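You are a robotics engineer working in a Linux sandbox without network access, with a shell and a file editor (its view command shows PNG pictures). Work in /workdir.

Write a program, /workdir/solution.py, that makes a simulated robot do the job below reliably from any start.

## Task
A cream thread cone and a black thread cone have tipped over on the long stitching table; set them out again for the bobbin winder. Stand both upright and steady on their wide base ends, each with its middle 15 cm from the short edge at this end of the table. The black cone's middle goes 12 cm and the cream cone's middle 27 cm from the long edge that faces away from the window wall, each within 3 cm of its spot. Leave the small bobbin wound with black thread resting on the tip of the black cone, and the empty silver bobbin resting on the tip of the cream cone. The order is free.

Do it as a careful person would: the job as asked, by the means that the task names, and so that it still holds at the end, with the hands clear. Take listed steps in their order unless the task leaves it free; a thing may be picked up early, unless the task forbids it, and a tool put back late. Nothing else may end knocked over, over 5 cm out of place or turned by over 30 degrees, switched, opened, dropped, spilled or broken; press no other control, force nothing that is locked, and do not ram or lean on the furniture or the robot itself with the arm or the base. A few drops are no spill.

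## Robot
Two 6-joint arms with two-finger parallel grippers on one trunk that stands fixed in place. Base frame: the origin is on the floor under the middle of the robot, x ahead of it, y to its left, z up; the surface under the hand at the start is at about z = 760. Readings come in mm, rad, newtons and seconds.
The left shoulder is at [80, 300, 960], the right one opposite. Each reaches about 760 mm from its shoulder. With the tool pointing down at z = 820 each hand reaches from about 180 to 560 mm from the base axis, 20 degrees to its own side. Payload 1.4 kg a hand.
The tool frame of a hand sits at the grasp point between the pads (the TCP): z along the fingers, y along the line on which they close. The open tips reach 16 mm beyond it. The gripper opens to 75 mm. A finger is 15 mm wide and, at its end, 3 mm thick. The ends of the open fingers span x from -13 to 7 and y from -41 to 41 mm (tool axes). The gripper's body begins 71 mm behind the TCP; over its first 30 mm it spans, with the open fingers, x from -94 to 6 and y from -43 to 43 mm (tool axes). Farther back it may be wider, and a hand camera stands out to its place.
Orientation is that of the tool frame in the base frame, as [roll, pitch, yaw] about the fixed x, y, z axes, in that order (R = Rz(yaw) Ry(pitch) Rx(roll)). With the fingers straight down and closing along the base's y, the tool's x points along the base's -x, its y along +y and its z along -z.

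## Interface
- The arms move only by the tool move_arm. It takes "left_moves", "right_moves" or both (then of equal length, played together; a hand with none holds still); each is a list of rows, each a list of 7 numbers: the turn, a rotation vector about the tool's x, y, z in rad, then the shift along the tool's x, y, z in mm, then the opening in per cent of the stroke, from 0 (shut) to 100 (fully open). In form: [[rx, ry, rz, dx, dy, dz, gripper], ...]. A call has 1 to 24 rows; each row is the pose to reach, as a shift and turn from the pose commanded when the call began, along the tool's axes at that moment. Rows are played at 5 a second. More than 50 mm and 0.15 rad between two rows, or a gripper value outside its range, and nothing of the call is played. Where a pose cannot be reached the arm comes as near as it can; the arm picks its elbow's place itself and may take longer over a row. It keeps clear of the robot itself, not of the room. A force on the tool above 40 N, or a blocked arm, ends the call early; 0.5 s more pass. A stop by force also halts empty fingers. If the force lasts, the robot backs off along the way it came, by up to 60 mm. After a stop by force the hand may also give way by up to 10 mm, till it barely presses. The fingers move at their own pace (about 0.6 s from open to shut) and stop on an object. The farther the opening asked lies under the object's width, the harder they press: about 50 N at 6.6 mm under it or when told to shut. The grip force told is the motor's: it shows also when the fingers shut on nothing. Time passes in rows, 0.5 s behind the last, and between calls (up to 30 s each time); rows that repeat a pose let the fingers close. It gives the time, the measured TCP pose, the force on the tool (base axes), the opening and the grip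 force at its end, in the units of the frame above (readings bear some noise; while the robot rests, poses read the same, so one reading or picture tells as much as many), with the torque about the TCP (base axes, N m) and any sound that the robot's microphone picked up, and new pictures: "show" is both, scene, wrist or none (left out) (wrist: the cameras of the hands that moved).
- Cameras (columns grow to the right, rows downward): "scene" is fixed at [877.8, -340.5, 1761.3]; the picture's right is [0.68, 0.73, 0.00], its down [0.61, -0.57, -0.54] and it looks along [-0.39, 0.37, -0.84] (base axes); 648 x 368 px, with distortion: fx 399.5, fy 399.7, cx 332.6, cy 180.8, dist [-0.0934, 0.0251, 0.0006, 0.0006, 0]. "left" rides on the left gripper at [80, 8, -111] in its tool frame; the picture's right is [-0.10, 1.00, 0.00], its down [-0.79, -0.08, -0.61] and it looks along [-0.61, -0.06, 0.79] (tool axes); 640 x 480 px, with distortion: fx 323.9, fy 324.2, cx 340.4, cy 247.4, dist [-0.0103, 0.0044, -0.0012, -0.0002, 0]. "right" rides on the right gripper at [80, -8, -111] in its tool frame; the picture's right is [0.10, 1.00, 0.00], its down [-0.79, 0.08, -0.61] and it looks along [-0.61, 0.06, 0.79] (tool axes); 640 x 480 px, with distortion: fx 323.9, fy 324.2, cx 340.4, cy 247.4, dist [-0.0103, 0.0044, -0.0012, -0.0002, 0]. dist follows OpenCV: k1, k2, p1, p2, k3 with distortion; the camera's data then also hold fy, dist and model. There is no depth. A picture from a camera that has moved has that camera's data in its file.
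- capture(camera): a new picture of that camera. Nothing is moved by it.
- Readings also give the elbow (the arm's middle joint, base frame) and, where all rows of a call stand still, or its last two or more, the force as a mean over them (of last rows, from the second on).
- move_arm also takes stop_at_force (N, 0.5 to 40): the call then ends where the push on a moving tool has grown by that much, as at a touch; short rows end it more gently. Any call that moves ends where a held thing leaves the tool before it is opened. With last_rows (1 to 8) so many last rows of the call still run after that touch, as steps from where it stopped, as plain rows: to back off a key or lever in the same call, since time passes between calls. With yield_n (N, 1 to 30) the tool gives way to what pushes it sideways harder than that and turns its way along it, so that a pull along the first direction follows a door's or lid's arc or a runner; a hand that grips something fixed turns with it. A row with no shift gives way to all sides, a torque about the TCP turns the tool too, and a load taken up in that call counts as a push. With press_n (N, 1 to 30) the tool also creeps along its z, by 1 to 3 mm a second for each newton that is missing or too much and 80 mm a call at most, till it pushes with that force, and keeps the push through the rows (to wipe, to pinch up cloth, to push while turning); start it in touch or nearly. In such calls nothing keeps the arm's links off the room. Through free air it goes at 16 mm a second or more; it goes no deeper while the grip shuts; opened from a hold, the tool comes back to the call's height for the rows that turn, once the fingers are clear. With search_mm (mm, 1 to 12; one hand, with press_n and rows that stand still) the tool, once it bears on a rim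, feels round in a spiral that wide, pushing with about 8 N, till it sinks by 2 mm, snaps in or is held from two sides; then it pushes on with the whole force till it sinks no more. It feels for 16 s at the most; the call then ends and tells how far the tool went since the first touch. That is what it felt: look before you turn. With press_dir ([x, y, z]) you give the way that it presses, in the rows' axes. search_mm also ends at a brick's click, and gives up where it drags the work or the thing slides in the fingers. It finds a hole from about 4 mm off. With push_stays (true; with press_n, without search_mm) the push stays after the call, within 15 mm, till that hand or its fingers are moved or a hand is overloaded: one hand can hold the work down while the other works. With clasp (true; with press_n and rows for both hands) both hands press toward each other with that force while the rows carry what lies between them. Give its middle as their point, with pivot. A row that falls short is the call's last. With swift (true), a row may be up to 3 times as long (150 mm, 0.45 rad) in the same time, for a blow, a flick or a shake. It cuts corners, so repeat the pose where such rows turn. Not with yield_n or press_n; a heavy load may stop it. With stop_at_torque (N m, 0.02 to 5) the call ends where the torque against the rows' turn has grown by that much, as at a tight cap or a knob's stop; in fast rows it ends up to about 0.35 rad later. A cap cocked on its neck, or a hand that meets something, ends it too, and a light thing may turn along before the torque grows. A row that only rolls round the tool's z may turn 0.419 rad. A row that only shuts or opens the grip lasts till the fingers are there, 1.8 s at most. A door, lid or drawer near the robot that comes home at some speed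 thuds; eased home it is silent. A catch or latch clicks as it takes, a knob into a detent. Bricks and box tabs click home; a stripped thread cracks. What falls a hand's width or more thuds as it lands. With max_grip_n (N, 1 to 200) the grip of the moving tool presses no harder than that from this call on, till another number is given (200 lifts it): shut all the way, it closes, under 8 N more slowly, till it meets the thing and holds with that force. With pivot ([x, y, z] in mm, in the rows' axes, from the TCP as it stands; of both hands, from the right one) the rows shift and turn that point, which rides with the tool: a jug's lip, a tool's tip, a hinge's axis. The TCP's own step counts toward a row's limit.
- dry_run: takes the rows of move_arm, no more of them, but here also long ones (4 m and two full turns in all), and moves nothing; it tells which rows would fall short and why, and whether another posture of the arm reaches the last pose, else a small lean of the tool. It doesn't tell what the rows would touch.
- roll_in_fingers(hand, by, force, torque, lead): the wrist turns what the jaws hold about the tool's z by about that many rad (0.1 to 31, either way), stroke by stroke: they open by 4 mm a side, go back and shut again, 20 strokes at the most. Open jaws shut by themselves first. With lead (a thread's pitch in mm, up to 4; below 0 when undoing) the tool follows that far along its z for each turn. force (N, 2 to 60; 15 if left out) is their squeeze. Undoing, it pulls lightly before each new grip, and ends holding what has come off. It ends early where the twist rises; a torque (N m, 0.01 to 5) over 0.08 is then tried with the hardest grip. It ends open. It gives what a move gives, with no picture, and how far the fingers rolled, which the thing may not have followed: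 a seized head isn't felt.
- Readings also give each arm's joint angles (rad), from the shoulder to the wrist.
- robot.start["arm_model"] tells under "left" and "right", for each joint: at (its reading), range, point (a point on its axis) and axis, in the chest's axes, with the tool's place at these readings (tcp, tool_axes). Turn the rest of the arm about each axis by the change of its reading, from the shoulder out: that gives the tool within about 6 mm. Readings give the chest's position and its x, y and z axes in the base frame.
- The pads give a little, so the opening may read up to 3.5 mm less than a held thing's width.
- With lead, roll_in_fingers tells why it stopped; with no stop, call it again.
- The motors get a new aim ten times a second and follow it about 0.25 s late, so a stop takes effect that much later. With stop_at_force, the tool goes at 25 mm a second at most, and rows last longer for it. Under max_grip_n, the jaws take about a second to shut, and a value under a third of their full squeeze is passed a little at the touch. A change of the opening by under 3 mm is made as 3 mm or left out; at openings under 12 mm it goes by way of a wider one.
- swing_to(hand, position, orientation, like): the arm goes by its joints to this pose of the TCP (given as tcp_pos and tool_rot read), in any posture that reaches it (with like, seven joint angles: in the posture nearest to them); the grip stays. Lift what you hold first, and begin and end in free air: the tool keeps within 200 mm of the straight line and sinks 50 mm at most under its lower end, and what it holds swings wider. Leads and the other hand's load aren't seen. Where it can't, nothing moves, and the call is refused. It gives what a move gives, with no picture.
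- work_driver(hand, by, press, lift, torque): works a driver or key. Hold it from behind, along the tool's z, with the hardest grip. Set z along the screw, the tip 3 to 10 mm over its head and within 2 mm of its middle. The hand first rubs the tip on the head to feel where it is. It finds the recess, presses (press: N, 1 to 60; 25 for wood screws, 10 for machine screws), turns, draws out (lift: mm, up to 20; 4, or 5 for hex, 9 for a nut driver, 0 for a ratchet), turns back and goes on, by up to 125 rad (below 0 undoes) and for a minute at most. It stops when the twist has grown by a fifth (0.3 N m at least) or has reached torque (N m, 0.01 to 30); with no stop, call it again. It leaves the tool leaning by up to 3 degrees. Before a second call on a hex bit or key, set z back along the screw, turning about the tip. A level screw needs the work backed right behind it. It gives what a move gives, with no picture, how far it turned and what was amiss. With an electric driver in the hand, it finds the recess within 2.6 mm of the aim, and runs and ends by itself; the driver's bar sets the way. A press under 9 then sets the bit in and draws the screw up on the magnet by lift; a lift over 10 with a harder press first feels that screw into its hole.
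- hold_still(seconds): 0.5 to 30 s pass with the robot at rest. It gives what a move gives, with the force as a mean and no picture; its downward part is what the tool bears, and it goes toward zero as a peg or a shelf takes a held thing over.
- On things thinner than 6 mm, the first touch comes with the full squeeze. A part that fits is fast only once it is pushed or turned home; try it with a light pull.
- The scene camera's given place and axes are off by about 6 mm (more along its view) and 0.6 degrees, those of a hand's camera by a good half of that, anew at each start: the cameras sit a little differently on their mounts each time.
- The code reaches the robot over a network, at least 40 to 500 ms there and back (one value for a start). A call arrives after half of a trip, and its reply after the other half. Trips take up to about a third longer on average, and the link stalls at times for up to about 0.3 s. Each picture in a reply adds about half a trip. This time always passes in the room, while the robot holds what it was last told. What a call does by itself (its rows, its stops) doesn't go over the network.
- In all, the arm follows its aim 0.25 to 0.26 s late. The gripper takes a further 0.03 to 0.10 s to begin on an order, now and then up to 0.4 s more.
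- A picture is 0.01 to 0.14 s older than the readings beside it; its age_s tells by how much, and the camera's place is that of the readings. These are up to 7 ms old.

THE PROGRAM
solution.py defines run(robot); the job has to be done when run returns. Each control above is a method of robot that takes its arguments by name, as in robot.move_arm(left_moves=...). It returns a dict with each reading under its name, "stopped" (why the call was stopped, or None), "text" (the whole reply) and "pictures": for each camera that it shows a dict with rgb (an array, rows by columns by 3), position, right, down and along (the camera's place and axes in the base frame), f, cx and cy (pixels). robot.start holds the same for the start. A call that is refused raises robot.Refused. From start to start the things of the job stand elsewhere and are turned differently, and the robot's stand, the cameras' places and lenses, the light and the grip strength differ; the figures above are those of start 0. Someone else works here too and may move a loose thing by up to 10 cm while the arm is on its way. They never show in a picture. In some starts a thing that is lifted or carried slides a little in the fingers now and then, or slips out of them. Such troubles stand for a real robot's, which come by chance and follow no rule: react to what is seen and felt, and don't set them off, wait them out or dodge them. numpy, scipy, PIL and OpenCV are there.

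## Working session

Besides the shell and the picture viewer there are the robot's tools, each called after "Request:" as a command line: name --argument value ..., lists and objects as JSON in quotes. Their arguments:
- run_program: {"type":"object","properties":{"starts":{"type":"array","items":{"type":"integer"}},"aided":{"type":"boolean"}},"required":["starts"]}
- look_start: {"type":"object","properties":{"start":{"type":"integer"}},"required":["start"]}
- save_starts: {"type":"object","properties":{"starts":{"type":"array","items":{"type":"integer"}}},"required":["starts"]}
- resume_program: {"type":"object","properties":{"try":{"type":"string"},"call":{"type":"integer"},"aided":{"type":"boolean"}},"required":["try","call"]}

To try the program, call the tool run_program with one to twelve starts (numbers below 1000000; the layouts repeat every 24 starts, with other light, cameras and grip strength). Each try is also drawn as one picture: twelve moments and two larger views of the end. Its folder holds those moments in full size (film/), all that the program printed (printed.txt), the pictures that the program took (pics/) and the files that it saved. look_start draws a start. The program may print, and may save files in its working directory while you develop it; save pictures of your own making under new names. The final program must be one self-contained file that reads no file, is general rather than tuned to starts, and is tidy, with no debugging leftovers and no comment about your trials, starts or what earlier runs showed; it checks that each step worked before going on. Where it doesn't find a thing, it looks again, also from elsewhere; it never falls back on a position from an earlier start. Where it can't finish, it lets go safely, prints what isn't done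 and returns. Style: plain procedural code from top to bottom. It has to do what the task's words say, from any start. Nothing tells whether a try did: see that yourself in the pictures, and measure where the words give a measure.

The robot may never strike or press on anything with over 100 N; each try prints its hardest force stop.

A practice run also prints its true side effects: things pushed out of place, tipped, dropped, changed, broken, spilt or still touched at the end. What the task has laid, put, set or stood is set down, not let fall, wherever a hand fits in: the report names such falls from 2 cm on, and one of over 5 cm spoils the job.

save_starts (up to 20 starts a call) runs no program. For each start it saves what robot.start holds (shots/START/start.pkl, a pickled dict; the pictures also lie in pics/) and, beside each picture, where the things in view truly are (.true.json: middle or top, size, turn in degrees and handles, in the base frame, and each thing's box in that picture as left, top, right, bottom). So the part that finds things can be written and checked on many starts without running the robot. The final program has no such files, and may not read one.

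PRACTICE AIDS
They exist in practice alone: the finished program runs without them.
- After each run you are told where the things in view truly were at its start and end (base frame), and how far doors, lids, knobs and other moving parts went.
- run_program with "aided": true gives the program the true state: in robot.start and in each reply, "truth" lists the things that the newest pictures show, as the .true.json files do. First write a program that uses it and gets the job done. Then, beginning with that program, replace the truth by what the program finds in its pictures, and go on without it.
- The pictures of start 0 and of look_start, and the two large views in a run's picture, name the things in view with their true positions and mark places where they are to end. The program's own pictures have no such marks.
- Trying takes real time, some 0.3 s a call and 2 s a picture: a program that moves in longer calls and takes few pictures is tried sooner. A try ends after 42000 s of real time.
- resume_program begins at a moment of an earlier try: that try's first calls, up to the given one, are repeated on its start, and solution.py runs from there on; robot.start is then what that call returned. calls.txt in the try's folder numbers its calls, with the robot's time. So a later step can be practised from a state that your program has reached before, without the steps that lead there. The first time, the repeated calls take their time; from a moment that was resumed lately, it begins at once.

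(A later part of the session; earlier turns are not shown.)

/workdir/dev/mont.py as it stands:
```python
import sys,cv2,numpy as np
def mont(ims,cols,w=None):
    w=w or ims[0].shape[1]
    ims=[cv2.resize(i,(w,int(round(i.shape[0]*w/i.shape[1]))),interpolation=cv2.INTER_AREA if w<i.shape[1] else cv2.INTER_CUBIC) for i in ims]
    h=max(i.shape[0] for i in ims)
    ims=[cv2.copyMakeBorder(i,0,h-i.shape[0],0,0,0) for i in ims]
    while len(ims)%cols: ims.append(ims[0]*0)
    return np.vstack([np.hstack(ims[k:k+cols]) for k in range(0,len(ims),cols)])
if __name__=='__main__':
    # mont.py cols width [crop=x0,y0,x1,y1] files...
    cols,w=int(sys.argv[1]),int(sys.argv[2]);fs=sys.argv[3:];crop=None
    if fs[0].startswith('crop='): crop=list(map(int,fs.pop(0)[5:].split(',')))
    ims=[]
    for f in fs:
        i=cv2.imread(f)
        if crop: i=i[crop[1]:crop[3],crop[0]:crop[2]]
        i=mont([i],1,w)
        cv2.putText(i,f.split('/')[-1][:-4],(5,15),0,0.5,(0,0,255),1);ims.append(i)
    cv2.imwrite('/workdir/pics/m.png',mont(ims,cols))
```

```bash
cd /workdir/dev; cat p3_find.py
```

```text
# ---------------------------------------------------------------- what the pictures show

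def colours_at(view, points):
    """The colours at these points; NaN where the picture does not show them."""
    pixels = project(view, points)
    shown = in_picture(view, pixels) & (sample(view.hidden, pixels) == 0)
    return np.where(shown[..., None], sample(view.rgb, pixels), np.nan)


def is_coloured(view, colours):
    """Whether these are strong colours, once the camera's colour cast is taken out."""
    pixels = view.rgb[::4, ::4].reshape(-1, 3)
    white = np.median(pixels[pixels.min(1) >= np.percentile(pixels.min(1), 85)], axis=0)
    colours = colours * white.mean() / white
    return colours.max(-1) - colours.min(-1) > 0.3 * (colours.max(-1) + 25.0)


def table_in(view):
    """The corner where the near short edge meets the long edge away from the window, and the table's axes."""
    def step_up(points, inward, span):
        inner, outer = (colours_at(view, points + sign * span * inward).mean(-1) for sign in (1, -1))
        return np.nan_to_num((inner - outer) / (inner + outer + 60.0))

    origin, white = np.array([0.0, 450.0, TABLE_Z]), np.percentile(view.rgb.mean(2), 95)
    along, across = np.arange(80.0, 800.0, 4.0), np.arange(0.0, 1200.0, 4.0)
    grid = np.stack(np.broadcast_arrays(along[:, None], across, 0.0), -1)
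    width = int(TABLE_WIDTH / 4.0)
    best = (0.0, None, None)
    for angle in np.radians(np.arange(-15.0, 15.1, 1.5)):
        axes = np.diag([1.0, -1.0, 1.0]) @ turn("z", angle)
        points = origin + grid @ axes
        end, side = (np.tanh(5 * step_up(points, axes[k], 8.0)) for k in (0, 1))
        end = np.cumsum(end * np.nan_to_num(colours_at(view, points + 20.0 * axes[0]).mean(-1) / white) ** 2, 1)
        side = np.cumsum(side[::-1], 0)[::-1]
        score = (end[:, width:] - end[:, :-width] + side[:, :-width] - side[:, width:])[:len(along) // 2]
        if score.max() > best[0]:
            best = (score.max(), points[np.unravel_index(score.argmax(), score.shape)], axes)
    score, corner, axes = best
    if score < 120.0:
        return None
    for reach in (14.0, 6.0):
        offsets, equations, misses = np.arange(-reach, reach + 0.1, 0.5), [], []
        for k, length in ((0, TABLE_WIDTH), (1, 380.0)):
            for run_along in np.arange(15.0, length - 10.0, 6.0):
                rise_in = step_up(corner + run_along * axes[1 - k] + offsets[:, None] * axes[k], axes[k], 2.5)
                if rise_in.max() > 0.1 and 0 < rise_in.argmax() < len(offsets) - 1:
                    equations.append([1 - k, k, run_along * (2 * k - 1)])
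                    misses.append(offsets[rise_in.argmax()])
        equations, misses = np.array(equations), np.array(misses)
        if len(misses) < 30 or equations[:, :2].sum(0).min() < 10:
            return None
        weights = np.ones(len(misses))
        for _ in range(6):
            shift = np.linalg.lstsq(equations * weights[:, None], misses * weights, rcond=None)[0]
            weights = 1 / np.hypot(1, (equations @ shift - misses) / 1.5)
        corner, axes = corner + shift[:2] @ axes[:2], axes @ turn("z", shift[2])
    return corner, axes


def table_grid(job, step):
    """Places on the part of the table that the arms can work on, and a little beyond its edges."""
    along, across = np.meshgrid(np.arange(-25.0, 580.0, step), np.arange(-25.0, TABLE_WIDTH, step))
    return on_table(job, along.ravel(), across.ravel())


def clutter_in(job, view):
    """Balls for the coloured things on the table: they stand wherever a whole column looks coloured."""
    places = table_grid(job, 25.0)
    places = places[table_margin(job, places) > 0]
    taken = places[is_coloured(view, colours_at(view, places[:, None] + np.outer([6, 40, 75], UP))).all(1)]
    return np.vstack([balls(taken + height * UP, 20.0) for height in (20.0, 50.0, 80.0, 105.0)])


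def band_pixels(view, thing, lower, upper):
    """Pixels that show a round thing between two rims (height, radius)."""
    towards = unit(np.cross(thing.axis, np.cross(view.position - thing.centre, thing.axis)))
    angles = np.linspace(-np.pi, np.pi, 36, endpoint=False)[:, None]
    outward = np.cos(angles) * towards + np.sin(angles) * np.cross(thing.axis, towards)
    normals = unit((upper[0] - lower[0]) * outward + (lower[1] - upper[1]) * thing.axis)
    points = np.array([thing.centre + height * thing.axis + radius * outward
                       for height, radius in np.linspace(lower, upper, 8)[1:-1]])
    pixels = project(view, points[np.sum(unit(view.position - points) * normals, -1) > 0.3])
    return pixels[in_picture(view, pixels) & (sample(view.hidden, pixels) == 0)]


def is_plain(view, thing):
    """Whether a fit looks as plain as a cone's side or a bobbin's top, unlike print or a heap of things."""
    pixels = band_pixels(view, thing, *(CONE[1:3] if thing.shape is CONE else [(5.75, 9.5), (5.75, 0.0)]))
    return len(pixels) > 8 and np.mean(np.linalg.norm(sample(view.edges, pixels), axis=-1) > 1.5) < 0.33


def cone_name(view, cone):
    """'black' or 'cream', by how the thread compares with the white tip in the same light; None if it is neither."""
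    rims = np.vstack([CONE, (CONE[-1, 0], 0.0)])
    bands = [sample(view.rgb, band_pixels(view, cone, *rims[k:k + 2])) for k in (1, 2, 3, 4)]
    side, shoulder, neck, top = (np.median(band, axis=0) if len(band) > 8 else np.full(3, np.nan) for band in bands)
    shade = np.fmin(side.mean() / (neck.mean() + 1.0), shoulder.mean() / (top.mean() + 1.0))
    if is_coloured(view, side):
        return None
    return "black" if shade < 0.48 else "cream" if shade > 0.53 else None


def sound_fits(view, found, apart):
    """Those of these fits that are good, the best first, without any that is the same thing again."""
    kept = []
    for thing in sorted(found, key=lambda thing: -thing.merit):
        if (thing.score > FIRST_MATCH and is_plain(view, thing)
                and all(level_distance(thing.centre, other.centre) > apart for other in kept)):
            kept.append(thing)
    return kept


def cones_in(view, places):
    """The cones that lie or stand on these places of the table."""
    colours = colours_at(view, places + LYING_HEIGHT * UP)
    grey = places[np.isfinite(colours[:, 0]) & ~is_coloured(view, colours)]
    lying = [lying_axis(heading) for heading in np.radians(np.arange(0, 360, 9))]
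    return sound_fits(view, search(view, CONE, grey + LYING_HEIGHT * UP, lying, 6.0, 6)
                      + search(view, CONE, places + CONE[-1, 0] * UP, [UP], 6.0, 3), 50.0)


def bobbins_in(view, places):
    return sound_fits(view, search(view, SOME_BOBBIN, places + SOME_BOBBIN[-1, 0] * UP, [UP], 2.5, 7), 20.0)


def sight(view, thing, radius):
    """Where a picture shows a thing that should be within this radius of its noted place; else None."""
    best = fit(view, thing, looseness(view, thing.centre))
    if best.score < 0.6:
        step = 4.0 if thing.shape is CONE else 2.0
        axes = [thing.axis] if stands(thing) else [turn("z", angle) @ thing.axis for angle in (-0.1, 0.0, 0.1)]
        found = search(view, thing.shape, grid_round(thing.centre, radius, step), axes, step, 2)
        best = max([best] + found, key=lambda other: other.score)
    return best if best.score > NEXT_MATCH and is_plain(view, best) else None


def bobbin_on_tip(view, cone, name):
    """The bobbin that rests on this cone's tip; else None."""
    seat = seat_on(cone)
    found = search(view, BOBBINS[name], grid_round(seat, 8.0, 2.0), [cone.axis], 2.0, 2,
                   np.array([10.0, 10.0, 1.5, 0.02, 0.02, 0.2]))
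    if found and found[0].score > FIRST_MATCH and np.linalg.norm(found[0].centre - seat) < 8.0:
        return found[0]
    return None


def hide(view, cone):
    """Keep a cone, and what may rest on its tip, from being taken for something else."""
    heights = np.array([-52.0, -38.0, -22.0, -5.0, 12.0, 30.0, 52.0, 64.0])
    cover(view, balls(cone.centre + np.outer(heights, cone.axis), [32, 31, 30, 28, 26, 25, 15, 16]))


def take_in(job, view):
    """Note the clutter, cones and bobbins that a hand's picture shows; gives the names of the things seen.

    The bobbins look alike: each gets the name of the nearest one known, and the fingers tell later which it is.
    """
    def in_sight(places):
        return places[np.linalg.norm(places - view.position, axis=1) < 2.0 * (view.position[2] - TABLE_Z) + 60.0]

    job.clutter["hand"] = clutter_in(job, view)
    seen = {}
    for name in SPOTS.keys() & job.done:
        hide(view, sight(view, job.things[name], 50.0) or job.things[name])
    if SPOTS.keys() - job.done:
        for cone in cones_in(view, in_sight(table_grid(job, 6.0))):
            name = cone_name(view, cone)
            if name is not None and name not in job.done:
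                seen.setdefault(name, cone)
            hide(view, cone)
    for bobbin in bobbins_in(view, in_sight(table_grid(job, 2.5))):
        apart = {name: level_distance(job.things[name].centre, bobbin.centre) if name in job.things else 90.0
                 for name in CONE_OF if name not in job.done and name not in seen}
        if apart and min(apart.values()) < 140.0:
            seen[min(apart, key=apart.get)] = bobbin
    job.things.update(seen)
    return seen.keys()


# ---------------------------------------------------------------- looking round

def find_table(job):
    """Find the table in the scene camera's picture; if the arms are in the way, they move and it looks again."""
    for shift in ((0.0, 0.0, 0.0), (0.0, 0.0, 120.0), (40.0, 110.0, 60.0)):
        for hand in SIDE:
            park(job, hand, np.array(shift))
        view = look(job, "scene")
        table = table_in(view)
        if table is not None:
            job.corner, job.table_axes = table
            post = on_table(job, *RAIL_POST, np.arange(0.0, RAIL_HEIGHT, 20.0))
            bar = on_table(job, np.arange(RAIL_POST[0], 800.0, 20.0), RAIL_POST[1], RAIL_HEIGHT)
            job.rail = balls(np.vstack([post, bar]), 25.0)
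            job.clutter["scene"] = clutter_in(job, view)
            return


def look_at(job, target, side, height, hands=tuple(SIDE)):
    """A picture of a place from a hand at this height over the table, facing as nearly as it can to this side."""
    options = []
    for hand in hands:
        around = obstacles(job, hand)
        for heading, lean in product(np.radians(np.arange(-90, 91, 15)), np.radians((0, 15, 30, 45))):
            axes = tool_axes(heading, lean)
            place = target + axes[:, 2] * (TABLE_Z + height - target[2]) / axes[2, 2]
            room = room_at(job, hand, [place], axes, STROKE, around)
            if room > 15.0:
                cost = abs(heading - side) + abs(lean - 0.3) + effort(job, hand, place, axes) - min(room, 40.0) / 40
                options.append((cost, hand, place, axes))
    if not options:
        return None
    _, hand, place, axes = min(options, key=lambda option: option[0])
    make_way(job, hand)
    job.opening[hand] = STROKE
    travel(job, hand, place, axes)
    return look(job, hand)


def survey(job):
    """Look over the table, from its end to where the arms' reach ends."""
    for along in WIDE_LOOKS:
        view = look_at(job, on_table(job, along, TABLE_WIDTH / 2), LOOKING_SIDES[0], 220.0)
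        if view is not None:
            take_in(job, view)


def hunt(job, name):
    """Look for a thing where it was last, then all over the table, from far and near and from several sides."""
    targets = [(job.last_seen[name], 170.0)] if name in job.last_seen else []
    targets += [(on_table(job, along, TABLE_WIDTH / 2), 220.0) for along in WIDE_LOOKS[::-1]]
    targets += [(on_table(job, *place), 170.0) for place in product((80.0, 240.0, 400.0), (450.0, 290.0, 110.0))]
    for side, (target, height) in product(LOOKING_SIDES, targets):
        view = look_at(job, target, side, height)
        if view is not None and name in take_in(job, view):
            return True
    return False


def views_of(job, name, hand=None):
    """Pictures of a standing cone, one by one: from where this hand is, then from several sides."""
    if hand is not None:
        yield look(job, hand)
    for side in LOOKING_SIDES:
        view = look_at(job, job.things[name].centre + 20.0 * UP, side, 190.0)
        if view is not None:
            yield view


def align_with_scene(job, cone):
    """Shift the table so that it lies to this standing cone as the scene camera shows it, if it does."""
    view = look(job, "scene")
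    centre = cone.centre * [1, 1, 0] + (TABLE_Z + CONE[-1, 0]) * UP
    found = search(view, CONE, grid_round(centre, 70.0, 3.0), [UP], 3.0, 3)
    if not found or found[0].score < SCENE_MATCH:
        return False
    shift = (centre - found[0].centre) * [1, 1, 0]
    job.scene_shift = job.scene_shift + shift
    job.corner = job.corner + shift
    job.rail = job.rail + np.r_[shift, 0.0]
    job.clutter["scene"] = job.clutter["scene"] + np.r_[shift, 0.0]
    return True
```

```bash
cd /workdir/dev; cat p4_job.py
```

```text
# ---------------------------------------------------------------- choosing how to take and put down

def favoured_side(job, name):
    """Each new attempt comes from another side."""
    return LOOKING_SIDES[job.attempts[name] % len(LOOKING_SIDES)]


def grasps(thing, side):
    """The ways to take a thing: cost, place of the TCP, axes of the tool and opening of the fingers."""
    all_round = np.radians(np.arange(-180, 180, 12))
    if thing.shape is not CONE:
        for heading, lean, opening in product(all_round, np.radians((15, 23, 30, 38, 45)), (48.0, 38.0)):
            axes = tool_axes(heading, lean)
            cost = 1.2 * lean + 0.4 * abs(heading - side) - opening / 30
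            yield cost, thing.centre - axes @ BOBBIN_IN_TOOL, axes, opening
    elif stands(thing):
        for heading, lean in product(all_round, np.radians((15, 30))):
            yield lean + 0.4 * abs(heading - side), thing.centre + 20.0 * thing.axis, tool_axes(heading, lean), STROKE
    else:
        to_base = np.arctan2(-thing.axis[1], -thing.axis[0])
        for flip, lean, skew, roll, opening in product((0.0, np.pi), np.radians(np.arange(-45, 46, 15)),
                                                       (0.0, -0.14, 0.14), (0.0, -0.3, 0.3), (STROKE, 66.0)):
            axes = Rotation.from_rotvec(roll * thing.axis).as_matrix() @ tool_axes(to_base + flip + skew, lean)
            cost = 0.5 * abs(lean - 0.8) + 2.0 * abs(skew) + 1.5 * abs(roll) - opening / 30
            yield cost, thing.centre + 14.0 * thing.axis + (3.0 + 12.0 * abs(roll)) * UP, axes, opening


def back_off(thing, axes):
    """From the grasp to where the hand hovers over a thing and sees it."""
    if thing.shape is not CONE:
        return 32.0 * UP - 14.0 * axes[:, 2]
    return 60.0 * UP - 20.0 * axes[:, 2] if stands(thing) else 40.0 * UP - 40.0 * axes[:, 2]


def least_room(job, name):
    """The clearance that is asked for; a thing that proves hard to get at is given less."""
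    return max(5.0 - 4.0 * job.attempts[name], -8.0)


def free_places(job, name, height):
    """Places out of the way, with a cost; those near the arm that reaches the whole table cost least."""
    along, across = np.meshgrid(np.arange(70.0, 340.0, 45.0), np.arange(70.0, 480.0, 45.0))
    places = on_table(job, along.ravel(), across.ravel(), height)
    keep_off = [spot(job, other) for other in SPOTS] + [on_table(job, *RAIL_POST)]
    keep_off += [thing.centre for other, thing in job.things.items() if other != name]
    apart = np.min([level_distance(places, place) for place in keep_off], axis=0)
    foot = min(map(arm_foot, SIDE), key=lambda foot: level_distance(foot, on_table(job, 0.0, TABLE_WIDTH / 2)))
    costs = np.abs(level_distance(places, foot) - 400.0) / 150 - np.minimum(apart, 170.0) / 40
    return [(costs[k], places[k]) for k in np.argsort(costs) if apart[k] > 125.0]


def plan_release(job, hand, name, load, axes, errand):
    """The best pose of the tool that puts its load down for this errand; else None.

    The errands are "spot" for a cone, "tip" for a bobbin, and "aside" for either, just as it is turned.
    """
    axis, but = axes @ load.axis, [name]
    if errand == "aside":
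        goals = free_places(job, name, -lowest(Thing(shape=load.shape, centre=np.zeros(3), axis=axis)))
    elif errand == "spot":
        goals = [(0.0, spot(job, name))]
    elif CONE_OF[name] in job.done and axes[2, 2] < -np.cos(np.radians(35.0)):
        goals, but = [(0.0, seat_on(job.things[CONE_OF[name]]))], [name, CONE_OF[name]]
    else:
        return None
    if errand != "aside":
        axes = Rotation.from_rotvec(unit(np.cross(axis, UP)) * np.arccos(min(axis[2], 1.0))).as_matrix() @ axes
    around = obstacles(job, hand, but)
    opening = STROKE if load.shape is CONE else 48.0
    options = []
    for cost, centre in goals:
        for spin in np.radians(np.arange(0, 360, 8)):
            turned = turn("z", spin) @ axes
            place, pointing = centre - turned @ load.centre, turned @ load.axis
            room = room_at(job, hand, [place, place + 35.0 * UP, place + 60.0 * UP], turned, opening, around, load)
            if room > least_room(job, name):
                if pointing[2] < 0.5:
                    askew = 3.0 * abs(np.arctan2(-pointing[1], -pointing[0]) - bearing(hand, centre))
                else:
                    askew = 0.4 * abs(heading_of(turned))
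                options.append((cost + askew - min(room, 30.0) / 20, place, turned))
        if len(options) > 30:
            break
    return min(options, key=lambda option: option[0])[1:] if options else None


def plan_grasp(job, name, errands):
    """The best grasp of a thing for the first of these errands that can be done."""
    thing, options = job.things[name], []
    for hand in SIDE:
        around = obstacles(job, hand, [name])
        for cost, place, axes, opening in grasps(thing, favoured_side(job, name)):
            way = [place + share * back_off(thing, axes) for share in (0.0, 0.4, 1.0)]
            room = room_at(job, hand, way, axes, opening, around)
            if room > least_room(job, name):
                cost += effort(job, hand, place, axes) - min(room, 10.0) / 15 - min(room, 25.0) / 40
                options.append(SimpleNamespace(cost=cost, hand=hand, place=place, axes=axes, opening=opening))
    for errand in errands:
        tried = set()
        for grasp in sorted(options, key=lambda grasp: grasp.cost):
            load = in_tool(thing, grasp.place, grasp.axes)
            sort = (grasp.hand, round(np.arctan2(load.axis[0], load.axis[2]) / 0.12))
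            if sort not in tried and plan_release(job, grasp.hand, name, load, grasp.axes, errand) is not None:
                return grasp
            tried.add(sort)
    for other in neighbours(job, name) - job.done:
        forget(job, other)
    raise Setback(f"there is no room to take the {TITLES[name]}")


# ---------------------------------------------------------------- taking and putting down

def forget(job, name):
    job.done.discard(name)
    if name in job.things:
        job.last_seen[name] = job.things.pop(name).centre


def neighbours(job, name):
    """The names of this thing and of those near it."""
    return {other for other, thing in job.things.items() if level_distance(thing.centre, job.things[name].centre) < 150}


def sight_again(job, view, name, radius):
    """Bring the note of a thing up to date from this picture."""
    thing = sight(view, job.things[name], radius)
    if thing is None:
        forget(job, name)
        raise Setback(f"the {TITLES[name]} is not where it was")
    job.things[name] = thing
    return thing


def hover_over(job, name, errands):
    """Bring a hand over a thing, first high and then low, planning anew till what it sees agrees with its plan."""
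    grasp, hand = plan_grasp(job, name, errands), None
    for _ in range(6):
        before, planned, first_look = job.things[name], grasp, grasp.hand != hand
        hand = grasp.hand
        if first_look:
            view = look_at(job, before.centre, heading_of(grasp.axes), 140.0, [hand])
            if view is not None and name not in take_in(job, view):
                sight_again(job, view, name, 60.0)
        else:
            make_way(job, hand)
            job.opening[hand] = grasp.opening
            travel(job, hand, grasp.place + back_off(before, grasp.axes), grasp.axes)
            view = look(job, hand)
            for other in neighbours(job, name) - {name} - (job.done & CONE_OF.keys()):
                job.things[other] = sight(view, job.things[other], 25.0) or job.things[other]
            sight_again(job, view, name, 35.0)
        grasp = plan_grasp(job, name, errands)
        if (not first_look and grasp.hand == hand and level_distance(job.things[name].centre, before.centre) < 22.0
                and Rotation.from_matrix(planned.axes.T @ grasp.axes).magnitude() < 0.25):
            return grasp
    raise Setback(f"the {TITLES[name]} is somewhere else at each look")


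def reach_round(job, name, grasp):
    """Lower the open fingers round a thing, till their camera shows it between them; a bobbin's go onto the table."""
    hand, axes, thing = grasp.hand, grasp.axes, job.things[name]
    offset, is_cone = grasp.place - thing.centre, thing.shape is CONE
    job.opening[hand] = grasp.opening
    for _ in range(4):
        glide(job, hand, thing.centre + offset + 0.45 * back_off(thing, axes), axes, within=4.0)
        thing = sight_again(job, look(job, hand), name, 20.0)
        if is_cone:
            glide(job, hand, thing.centre + offset, axes, within=4.0)
        else:
            touch_down(job, hand, thing.centre + offset, axes)
        view, (place, reached) = look(job, hand), read_pose(job, hand)
        thing = sight_again(job, view, name, 20.0)
        if not is_cone:
            table = place[2] + np.min(FINGER_END @ reached[2])
            thing.centre = at_height_on_ray(view, thing.centre, table + SOME_BOBBIN[-1, 0])
        if level_distance(thing.centre + offset, place) < (8.0 if is_cone else 4.5):
            return thing
    raise Setback(f"the fingers do not get round the {TITLES[name]}")


def name_by_feel(job, name, width):
    """Which bobbin is in the fingers; if it is the other one, their notes change places."""
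    felt = "empty" if width > BETWEEN_BOBBINS else "wound"
    if felt == name or felt in job.done:
        return name
    for notes in (job.things, job.last_seen):
        notes.pop(name, None)
        if felt in notes:
            notes[name] = notes.pop(felt)
    return felt


def pick_up(job, name, errands):
    """Take a thing and lift it a little; gives the hand that holds it."""
    grasp = hover_over(job, name, errands)
    hand, thing, is_cone = grasp.hand, reach_round(job, name, grasp), name in SPOTS
    relax(job, hand)
    forget(job, name)
    set_fingers(job, hand, 0.0, max_grip_n=40.0 if is_cone else 20.0)
    width = job.reply[hand + "_opening"]
    if not (40.0 < width < 62.0 if is_cone else 20.0 < width < 28.0):
        raise Setback(f"the fingers missed the {TITLES[name]}")
    job.held = name if is_cone else name_by_feel(job, name, width)
    load = in_tool(thing, *read_pose(job, hand))
    job.load[hand] = Thing(shape=BOBBINS.get(job.held, CONE), centre=load.centre * [1, 0, 1], axis=load.axis)
    rise(job, hand, 45.0 if is_cone else 28.0)
    check_load(job, hand)
    return hand


def check_load(job, hand):
    """Make sure that the load is still held, and see how it sits in the fingers now; gives the picture."""
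    if job.reply[hand + "_opening"] < 10.0:
        raise Setback(f"the {TITLES[job.held]} has slipped out")
    view, (place, axes) = look(job, hand), read_pose(job, hand)
    load, loose = placed(job.load[hand], place, axes), np.array([6.0, 6.0, 6.0, 0.1, 0.1, 0.1])
    fits = [fit(view, load, loose)]
    if fits[0].score < 0.5:
        step = 4.0 if load.shape is CONE else 2.0
        swung = Rotation.from_rotvec(np.outer(np.arange(-0.5, 0.51, 0.1), axes[:, 1])).apply(load.axis)
        fits += search(view, load.shape, grid_round(load.centre, 5 * step, step, axes.T[::2]), swung, step, 2, loose)
    fits[0].score += 0.05
    seen = max(fits, key=lambda thing: thing.score)
    if seen.score > NEXT_MATCH:
        job.load[hand] = in_tool(seen, place, axes)
    return view


def carry(job, hand, errand):
    """Bring the load over its place for this errand; gives the pose that puts it down, or None if there is none."""
    pose = plan_release(job, hand, job.held, job.load[hand], job.aim[hand][1], errand)
    if pose is not None:
        travel(job, hand, pose[0] + (45.0 if job.held in SPOTS else 35.0) * UP, pose[1])
        check_load(job, hand)
    return pose


def let_go(job, hand):
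    """Open the fingers round what has been set down, and lift them off it."""
    relax(job, hand)
    thing = placed(job.load[hand], *read_pose(job, hand))
    is_cone = thing.shape is CONE
    job.things[job.held] = thing if is_cone else Thing(shape=SOME_BOBBIN, centre=thing.centre, axis=UP)
    job.held = job.load[hand] = None
    set_fingers(job, hand, STROKE if is_cone else 48.0)
    rise(job, hand, 80.0 if is_cone else 40.0)


def lower_to_table(job, hand):
    place, axes = read_pose(job, hand)
    place = place - (lowest(placed(job.load[hand], place, axes)) - TABLE_Z) * UP
    touch_down(job, hand, place, axes)


def put_aside(job, hand):
    if carry(job, hand, "aside") is None:
        raise Setback(f"there is no free place for the {TITLES[job.held]}")
    lower_to_table(job, hand)
    let_go(job, hand)


def recover(job):
    """After a setback: set down what is still held, free the fingers and lift the hands."""
    def set_down_here(job, hand):
        lower_to_table(job, hand)
        let_go(job, hand)

    def draw_back(job, hand):
        if job.opening[hand] == 0.0 and job.reply[hand + "_opening"] > 10.0:
            set_fingers(job, hand, min(job.reply[hand + "_opening"] + 20.0, STROKE))
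        job.load[hand] = None
        if read_pose(job, hand)[0][2] < TABLE_Z + 135.0:
            rise(job, hand, 60.0)

    for hand, step in product(SIDE, (put_aside, set_down_here, draw_back)):
        if job.load[hand] is not None and job.reply[hand + "_opening"] < 10.0:
            job.last_seen[job.held] = read_pose(job, hand)[0] * [1, 1, 0] + TABLE_Z * UP
            job.load[hand] = None
        if step is draw_back or job.load[hand] is not None:
            try:
                step(job, hand)
            except Setback as trouble:
                print(f"While drawing back: {trouble}.")
    job.held = None


# ---------------------------------------------------------------- the job

def off_spot(job, name, cone):
    return level_distance(cone.centre, spot(job, name))


def check_cone(job, name, hand):
    """See from a hand that a cone stands, and that it is the right one."""
    for view in views_of(job, name, hand):
        cone = sight(view, job.things[name], 60.0)
        if cone is not None and stands(cone) and cone_name(view, cone) in (name, None):
            job.things[name] = cone
            return
    forget(job, name)
    raise Setback(f"the {TITLES[name]} does not stand where it was put")


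def check_spot(job, name, allowed):
    """A standing cone is done when the scene camera shows it on its spot; if that cannot, the hand's word counts."""
    park_both(job)
    job.done.discard(name)
    seen = align_with_scene(job, job.things[name])
    miss = off_spot(job, name, job.things[name])
    if miss > (allowed if seen else 2 * allowed):
        raise Setback(f"the {TITLES[name]} stands {miss:.0f} mm off its spot")
    job.done.add(name)


def check_bobbin(job, name, hand=None):
    """A bobbin is done when a hand's camera shows it well on its cone's tip."""
    stood = False
    for view in views_of(job, CONE_OF[name], hand):
        cone = sight(view, job.things[CONE_OF[name]], 60.0)
        stood = stood or cone is not None
        bobbin = cone and bobbin_on_tip(view, cone, name)
        if bobbin is not None:
            job.things.update({CONE_OF[name]: cone, name: bobbin})
            job.done.add(name)
            return
    for lost in [name] if stood else [name, CONE_OF[name]]:
        forget(job, lost)
    raise Setback(f"the {TITLES[name]} does not rest on the tip")


def set_cone(job, name):
    """Stand a cone on its spot, once the bobbins that it would crowd are out of the way."""
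    for _ in CONE_OF:
        crowding = [other for other in CONE_OF if other in job.things.keys() - job.done
                    and off_spot(job, name, job.things[other]) < 115.0]
        if crowding and job.attempts[name] < 4:
            put_aside(job, pick_up(job, crowding[0], ["aside"]))
    hand = pick_up(job, name, ["spot", "aside"] if job.attempts[name] else ["spot"])
    for tries_left in (2, 1, 0):
        pose = carry(job, hand, "spot")
        if pose is None:
            return put_aside(job, hand)
        touch_down(job, hand, spot(job, name) - pose[1] @ job.load[hand].centre, pose[1])
        cone = placed(job.load[hand], *read_pose(job, hand))
        align_with_scene(job, cone)
        if off_spot(job, name, cone) < 11.0 or not tries_left:
            break
        rise(job, hand, 40.0)
    let_go(job, hand)
    check_cone(job, name, hand)
    check_spot(job, name, 17.0)


def place_over_tip(job, hand, touching=False):
    """Where the tool has to be for the held bobbin to rest on the middle of its cone's tip, as its camera sees both."""
    view, (place, axes) = check_load(job, hand), read_pose(job, hand)
    bobbin = placed(job.load[hand], place, axes)
    cover(view, balls(bobbin.centre, 13.5))
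    seat = seat_on(sight_again(job, view, CONE_OF[job.held], 40.0))
    if touching:
        seat = at_height_on_ray(view, seat, bobbin.centre[2])
    return place + seat - bobbin.centre


def set_bobbin(job, name):
    """Rest a bobbin on its cone's tip; one that has to be taken awkwardly is first put where it is handier."""
    hand = pick_up(job, name, ["tip", "aside"])
    name = job.held
    pose = carry(job, hand, "tip")
    if pose is None:
        return put_aside(job, hand)
    place, axes = place_over_tip(job, hand), pose[1]
    glide(job, hand, place + 12.0 * UP, axes, within=2.5)
    place = place_over_tip(job, hand)
    for allowed in (3.0, 3.5, 4.0, 5.0, 6.0):
        glide(job, hand, place + 6.0 * UP, axes, within=2.0)
        touch_down(job, hand, place, axes)
        place = place_over_tip(job, hand, touching=True)
        if level_distance(place, read_pose(job, hand)[0]) < allowed:
            let_go(job, hand)
            return check_bobbin(job, name, hand)
        rise(job, hand, 10.0)
    raise Setback(f"the {TITLES[name]} does not come onto the middle of the tip")


def review(job):
    """See that all that was done still holds."""
    for name, cone in CONE_OF.items():
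        if name in job.done and cone in job.done:
            check_bobbin(job, name)
    for name in SPOTS:
        if name in job.done:
            check_spot(job, name, 24.0)


def next_thing(job):
    """The cones come first, and a bobbin only when its cone stands; None when nothing more can be done."""
    waiting = [name for name in TITLES if name not in job.done and job.attempts[name] < MOST_ATTEMPTS
               and (name in SPOTS or CONE_OF[name] in job.done)]
    return min(waiting, key=lambda name: (name not in SPOTS, job.attempts[name], name not in job.things), default=None)


def attend_to(job, name):
    if name not in job.things and not hunt(job, name):
        job.attempts[name] = MOST_ATTEMPTS
        raise Setback(f"the {TITLES[name]} is nowhere to be seen")
    try:
        (set_cone if name in SPOTS else set_bobbin)(job, name)
    finally:
        job.attempts[name] += 1


def try_to(job, step, *arguments):
    try:
        step(job, *arguments)
    except (Setback, job.robot.Refused) as trouble:
        print(f"Setback: {trouble}.")
        recover(job)
        return False
    return True


def run(robot):
    job = SimpleNamespace(
        robot=robot, reply=robot.start, aim={}, rest={}, opening=dict.fromkeys(SIDE, STROKE), load=dict.fromkeys(SIDE),
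        held=None, mount_errors={hand: [] for hand in SIDE}, scene_shift=np.zeros(3), corner=None, table_axes=None,
        rail=np.zeros((0, 4)), clutter={}, things={}, last_seen={}, done=set(), attempts=dict.fromkeys(TITLES, 0))
    for hand in SIDE:
        job.aim[hand] = read_pose(job, hand)
        job.rest[hand] = np.array([250.0, job.aim[hand][0][1], 940.0])
    try_to(job, find_table)
    if job.corner is None:
        print("Not done: the table is not to be seen, so nothing was moved.")
        return
    try_to(job, survey)
    for _ in range(4):
        while (name := next_thing(job)) is not None:
            try_to(job, attend_to, name)
        if try_to(job, review):
            break
    try_to(job, park_both)
    for name, title in TITLES.items():
        if name not in job.done:
            print(f"Not done: the {title} is not in its place.")
```

```bash
cd /workdir/dev; cat dbg.py; cat off.py; cat sv.py; ls ../runs | tail -20
```

```text
import pickle, time, copy
np.set_printoptions(precision=1, suppress=True, linewidth=220)
_D = SimpleNamespace(n=0, job=None, t0=time.time(), truth=None, fits=[])
_print = print


def log(*a):
    with open("log.txt", "a") as f:
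        _print((f"[{_D.job.reply['time_s']:.0f}|{time.time() - _D.t0:.0f}] " if _D.job else "") + " ".join(map(str, a)).replace("np.float64", "").replace("array", ""), file=f)


def print(*a):
    log("PRINT", *a)
    _print(*a)


def _s(t):
    if t is None:
        return "None"
    return f"({getattr(t, 'score', 0):.2f} {t.centre} ax {(100 * t.axis).round().astype(int)})"


def _wrap(name, before=None, after=None):
    f = globals()[name]

    def g(*a, **k):
        if hasattr(a[0], "robot"):
            _D.job = a[0]
        if before:
            log(name, before(*a, **k))
        r = f(*a, **k)
        if after:
            log(name, "->", after(r, *a, **k))
        return r
    globals()[name] = g


_follow = follow


def follow(job, hand, poses, pace=30.0, **o):
    _D.job = job
    try:
        _follow(job, hand, poses, pace, **o)
    finally:
        r = job.reply
        ex = {a: b for a, b in r.items() if not a.startswith(("left_", "right_", "chest", "left joints", "right joints")) and a not in ("pictures", "truth", "text", "taken", "time_s", "stopped")}
        p, R = read_pose(job, hand)
        log("      mv", hand, len(poses), "at", p, "defl", p - job.aim[hand][0], "F", r[hand + "_force"], "op", r[hand + "_opening"], r[hand + "_grasp_force"], ("EXTRA", ex) if ex else "")


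_look = look


def look(job, camera):
    _D.job = job
    robot, got = job.robot, {}
    job.robot = SimpleNamespace(capture=lambda camera: got.setdefault("r", robot.capture(camera=camera)))
    try:
        view = _look(job, camera)
    finally:
        job.robot = robot
    import inspect
    tag = [f.function for f in inspect.stack(0)[1:5] if f.function not in ("g", "look_at", "views_of")][0]
    state = {k: v for k, v in vars(job).items() if k != "robot"}
    state["reply"] = {k: v for k, v in job.reply.items() if k not in ("pictures", "arm_model", "truth")}
    v = {k: x for k, x in vars(view).items() if k not in ("edges", "rgb", "hidden")}
    pickle.dump(dict(job=state, view=v, rgb=cv2.imencode(".png", view.rgb)[1], hidden=cv2.imencode(".png", view.hidden)[1], truth=got["r"].get("truth")), open(f"v{_D.n:03d}_{camera}_{tag}.pkl", "wb"))
    log(f"  LOOK {_D.n} {camera} {tag}", "TRUE " + "; ".join(f"{t['name'][:6]} {t['centre']} {t['tilt']}" for t in got["r"]["truth"] if "centre" in t and ('cone' in t['name'] or 'bobbin' in t['name'])) if got["r"].get("truth") else "")
    _D.n += 1
    _D.fits = []
    return view


_wrap("table_in", after=lambda r, v: r and (r[0], np.degrees(r[1][0, 1])))
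_wrap("cones_in", after=lambda r, v, *a: " ".join(_s(t) + str(cone_name(v, t)) for t in r if t.score > .25))
_wrap("bobbins_in", after=lambda r, v, *a: " ".join(_s(t) for t in r))
_wrap("place_over_tip", after=lambda r, job, h, touching=False: (touching, r - read_pose(job, h)[0]))
_wrap("reach_round", after=lambda r, job, n, g: _s(in_tool(r, *read_pose(job, g.hand))))
_wrap("name_by_feel", after=lambda r, job, n, w: (n, w, r))
_fit = fit


def fit(view, guess, loose):
    _D.fits.append(_fit(view, guess, loose))
    return _D.fits[-1]


_wrap("take_in", after=lambda r, job, v: (list(r), "clutter", len(job.clutter["hand"]) // 4, "mounts", {h: len(m) for h, m in job.mount_errors.items()}))
_wrap("sight", after=lambda r, v, t, rad: _s(r) + (f" moved {r.centre - t.centre}" if r else f" {[round(t.score, 2) for t in _D.fits[-3:]]}"))
_wrap("bobbin_on_tip", after=lambda r, v, c, n: _s(r) + (f" off {r.centre - seat_on(c)}" if r else ""))
_wrap("plan_grasp", after=lambda g, job, n, e: f"{n} {e} {g.hand} cost {g.cost:.2f} {g.place} head {np.degrees(heading_of(g.axes)):.0f} lean {np.degrees(np.arccos(-g.axes[2, 2])):.0f} op {g.opening} room {room_at(job, g.hand, [g.place], g.axes, g.opening, obstacles(job, g.hand, [n])):.0f}")
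_wrap("carry", after=lambda r, job, h, e: r and f"{e} {r[0]} head {np.degrees(heading_of(r[1])):.0f} lean {np.degrees(np.arccos(-r[1][2, 2])):.0f}")
_wrap("check_load", after=lambda r, job, h: (_s(job.load[h]), [round(t.score, 2) for t in _D.fits]))
_wrap("align_with_scene", after=lambda r, job, c: (r, "shift", job.scene_shift, "corner", job.corner, {n: (c.centre - spot(job, n))[:2] for n in SPOTS if off_spot(job, n, c) < 80}))
for _n in ("attend_to", "hunt", "pick_up", "put_aside", "let_go", "recover", "review", "touch_down", "check_cone", "check_bobbin", "check_spot"):
    _wrap(_n, before=lambda job, *a: "=== " + " ".join(str(x) for x in a if not isinstance(x, np.ndarray)))
_run = run


def run(robot):
    try:
        _run(robot)
    finally:
        log("END", _D.job.done, _D.job.attempts)
import sys,glob,pickle,json,time
sys.path.insert(0,'/workdir/dev')
from mont import mont
import os
for _p in ('p0_head','p1_motion','p2_vision','p3_find','p4_job'):
    if os.path.exists(f'/workdir/dev/{_p}.py'): exec(compile(open(f'/workdir/dev/{_p}.py').read(),_p,'exec'))
np.set_printoptions(precision=1,suppress=True,linewidth=220)
NS=SimpleNamespace
def true_corner(s):
    t=json.load(open(f'/workdir/shots/{s%24}/pics/000_scene.true.json'))['things']
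    b=t[1]['centre'];return np.array([250+50*round((b[0]-634)/50),150+50*round((b[1]-65)/50),760.])
MOUNTS={}
def fake(r,s):
    job=NS(reply=r,robot=NS(capture=lambda camera:r),mount_errors=MOUNTS.setdefault(s,{h:[] for h in SIDE}),load={h:None for h in SIDE},scene_shift=np.zeros(3),corner=true_corner(s),table_axes=np.diag([1.,-1,1]),cones={},bobbins=[],clutter=np.zeros((0,4)))
    job.rail=balls(np.vstack([on_table(job,*RAIL_POST,np.arange(0,450,20.0)),on_table(job,np.arange(100,900,20.0),RAIL_POST[1],450)]),25)
    return job
def snapview(f):
    r=pickle.load(open(f,'rb'));job=fake(r,int(f.split('start')[-1].split('/')[0].split('_')[0]))
    return job,look(job,list(r['pictures'])[0]),r.get('truth')
def startview(s,cam='scene'):
    r=pickle.load(open(f'/workdir/shots/{s}/start.pkl','rb'));job=fake(r,s)
    return job,look(job,cam),json.load(open(f'/workdir/shots/{s}/pics/000_scene.true.json'))['things']
def draw(view,things,k=2,crop=None,text=''):
    im=view.rgb[...,::-1].copy()
    e=view.hidden-cv2.erode(view.hidden,np.ones((3,3),np.uint8));im[e>0]=(255,128,0)
    im=cv2.resize(im,None,fx=k,fy=k,interpolation=cv2.INTER_CUBIC)
    for t,c in zip(things,[(0,0,255),(0,200,0),(255,0,255),(0,200,255)]*5):
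        for p in outline_in_picture(view,t)[1]: cv2.circle(im,tuple(np.round(((p+.5)*k-.5)).astype(int).tolist()),1,c,-1)
    if crop is not None:
        im=cv2.getRectSubPix(im,(int(crop[2]*k),int(crop[3]*k)),(float(crop[0]*k),float(crop[1]*k)))
    cv2.putText(im,text,(4,14),0,0.5,(255,0,0),1)
    return im
def save(ims,cols,w=None): cv2.imwrite('/workdir/pics/m.png',mont(ims,cols,w))
def load(f):
    d=pickle.load(open(f,'rb'));job=NS(**d['job']);v=NS(**d['view'])
    v.rgb=cv2.imdecode(d['rgb'],1);v.hidden=cv2.imdecode(d['hidden'],0);v.edges=sharp_edges(v.rgb)
    for t in [*job.things.values(),*[l for l in job.load.values() if l]]:
        if len(t.shape)==len(CONE): t.shape=CONE
    T=[t for t in d['truth'] or [] if 'centre' in t and ('cone' in t['name'] or 'bobbin' in t['name'])]
    return job,v,T
def hand_views(pat='01[123]_*'): return [f for f in sorted(glob.glob(f'/workdir/runs/{pat}/v*.pkl')) if '_scene_' not in f]
def vf(run,n): return glob.glob(f'/workdir/runs/*{run}/v{n:03d}_*')[0]
from off import *
# sv.py run cols width n1 n2 ... ; draws beliefs
ims=[]
for n in sys.argv[4:]:
    run,n=(n.split(':') if ':' in n else (sys.argv[1],n))
    f=vf(run,int(n));job,v,T=load(f)
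    th=list(job.things.values())+[placed(l,*read_pose(job,h)) for h,l in job.load.items() if l]
    th=[t for t in th if (t.centre-v.position)@v.axes[2]>40] if not os.environ.get('RAW') else []
    ims.append(draw(v,th,1,None,f.split('start')[-1][:-4]))
save(ims,int(sys.argv[2]),int(sys.argv[3]))
012_start61
012_start62
013_start63
013_start64
013_start65
013_start66
013_start67
013_start68
013_start69
013_start70
013_start71
013_start75
014_start100
014_start101
014_start105
014_start106
014_start96
014_start97
014_start98
014_start99
```

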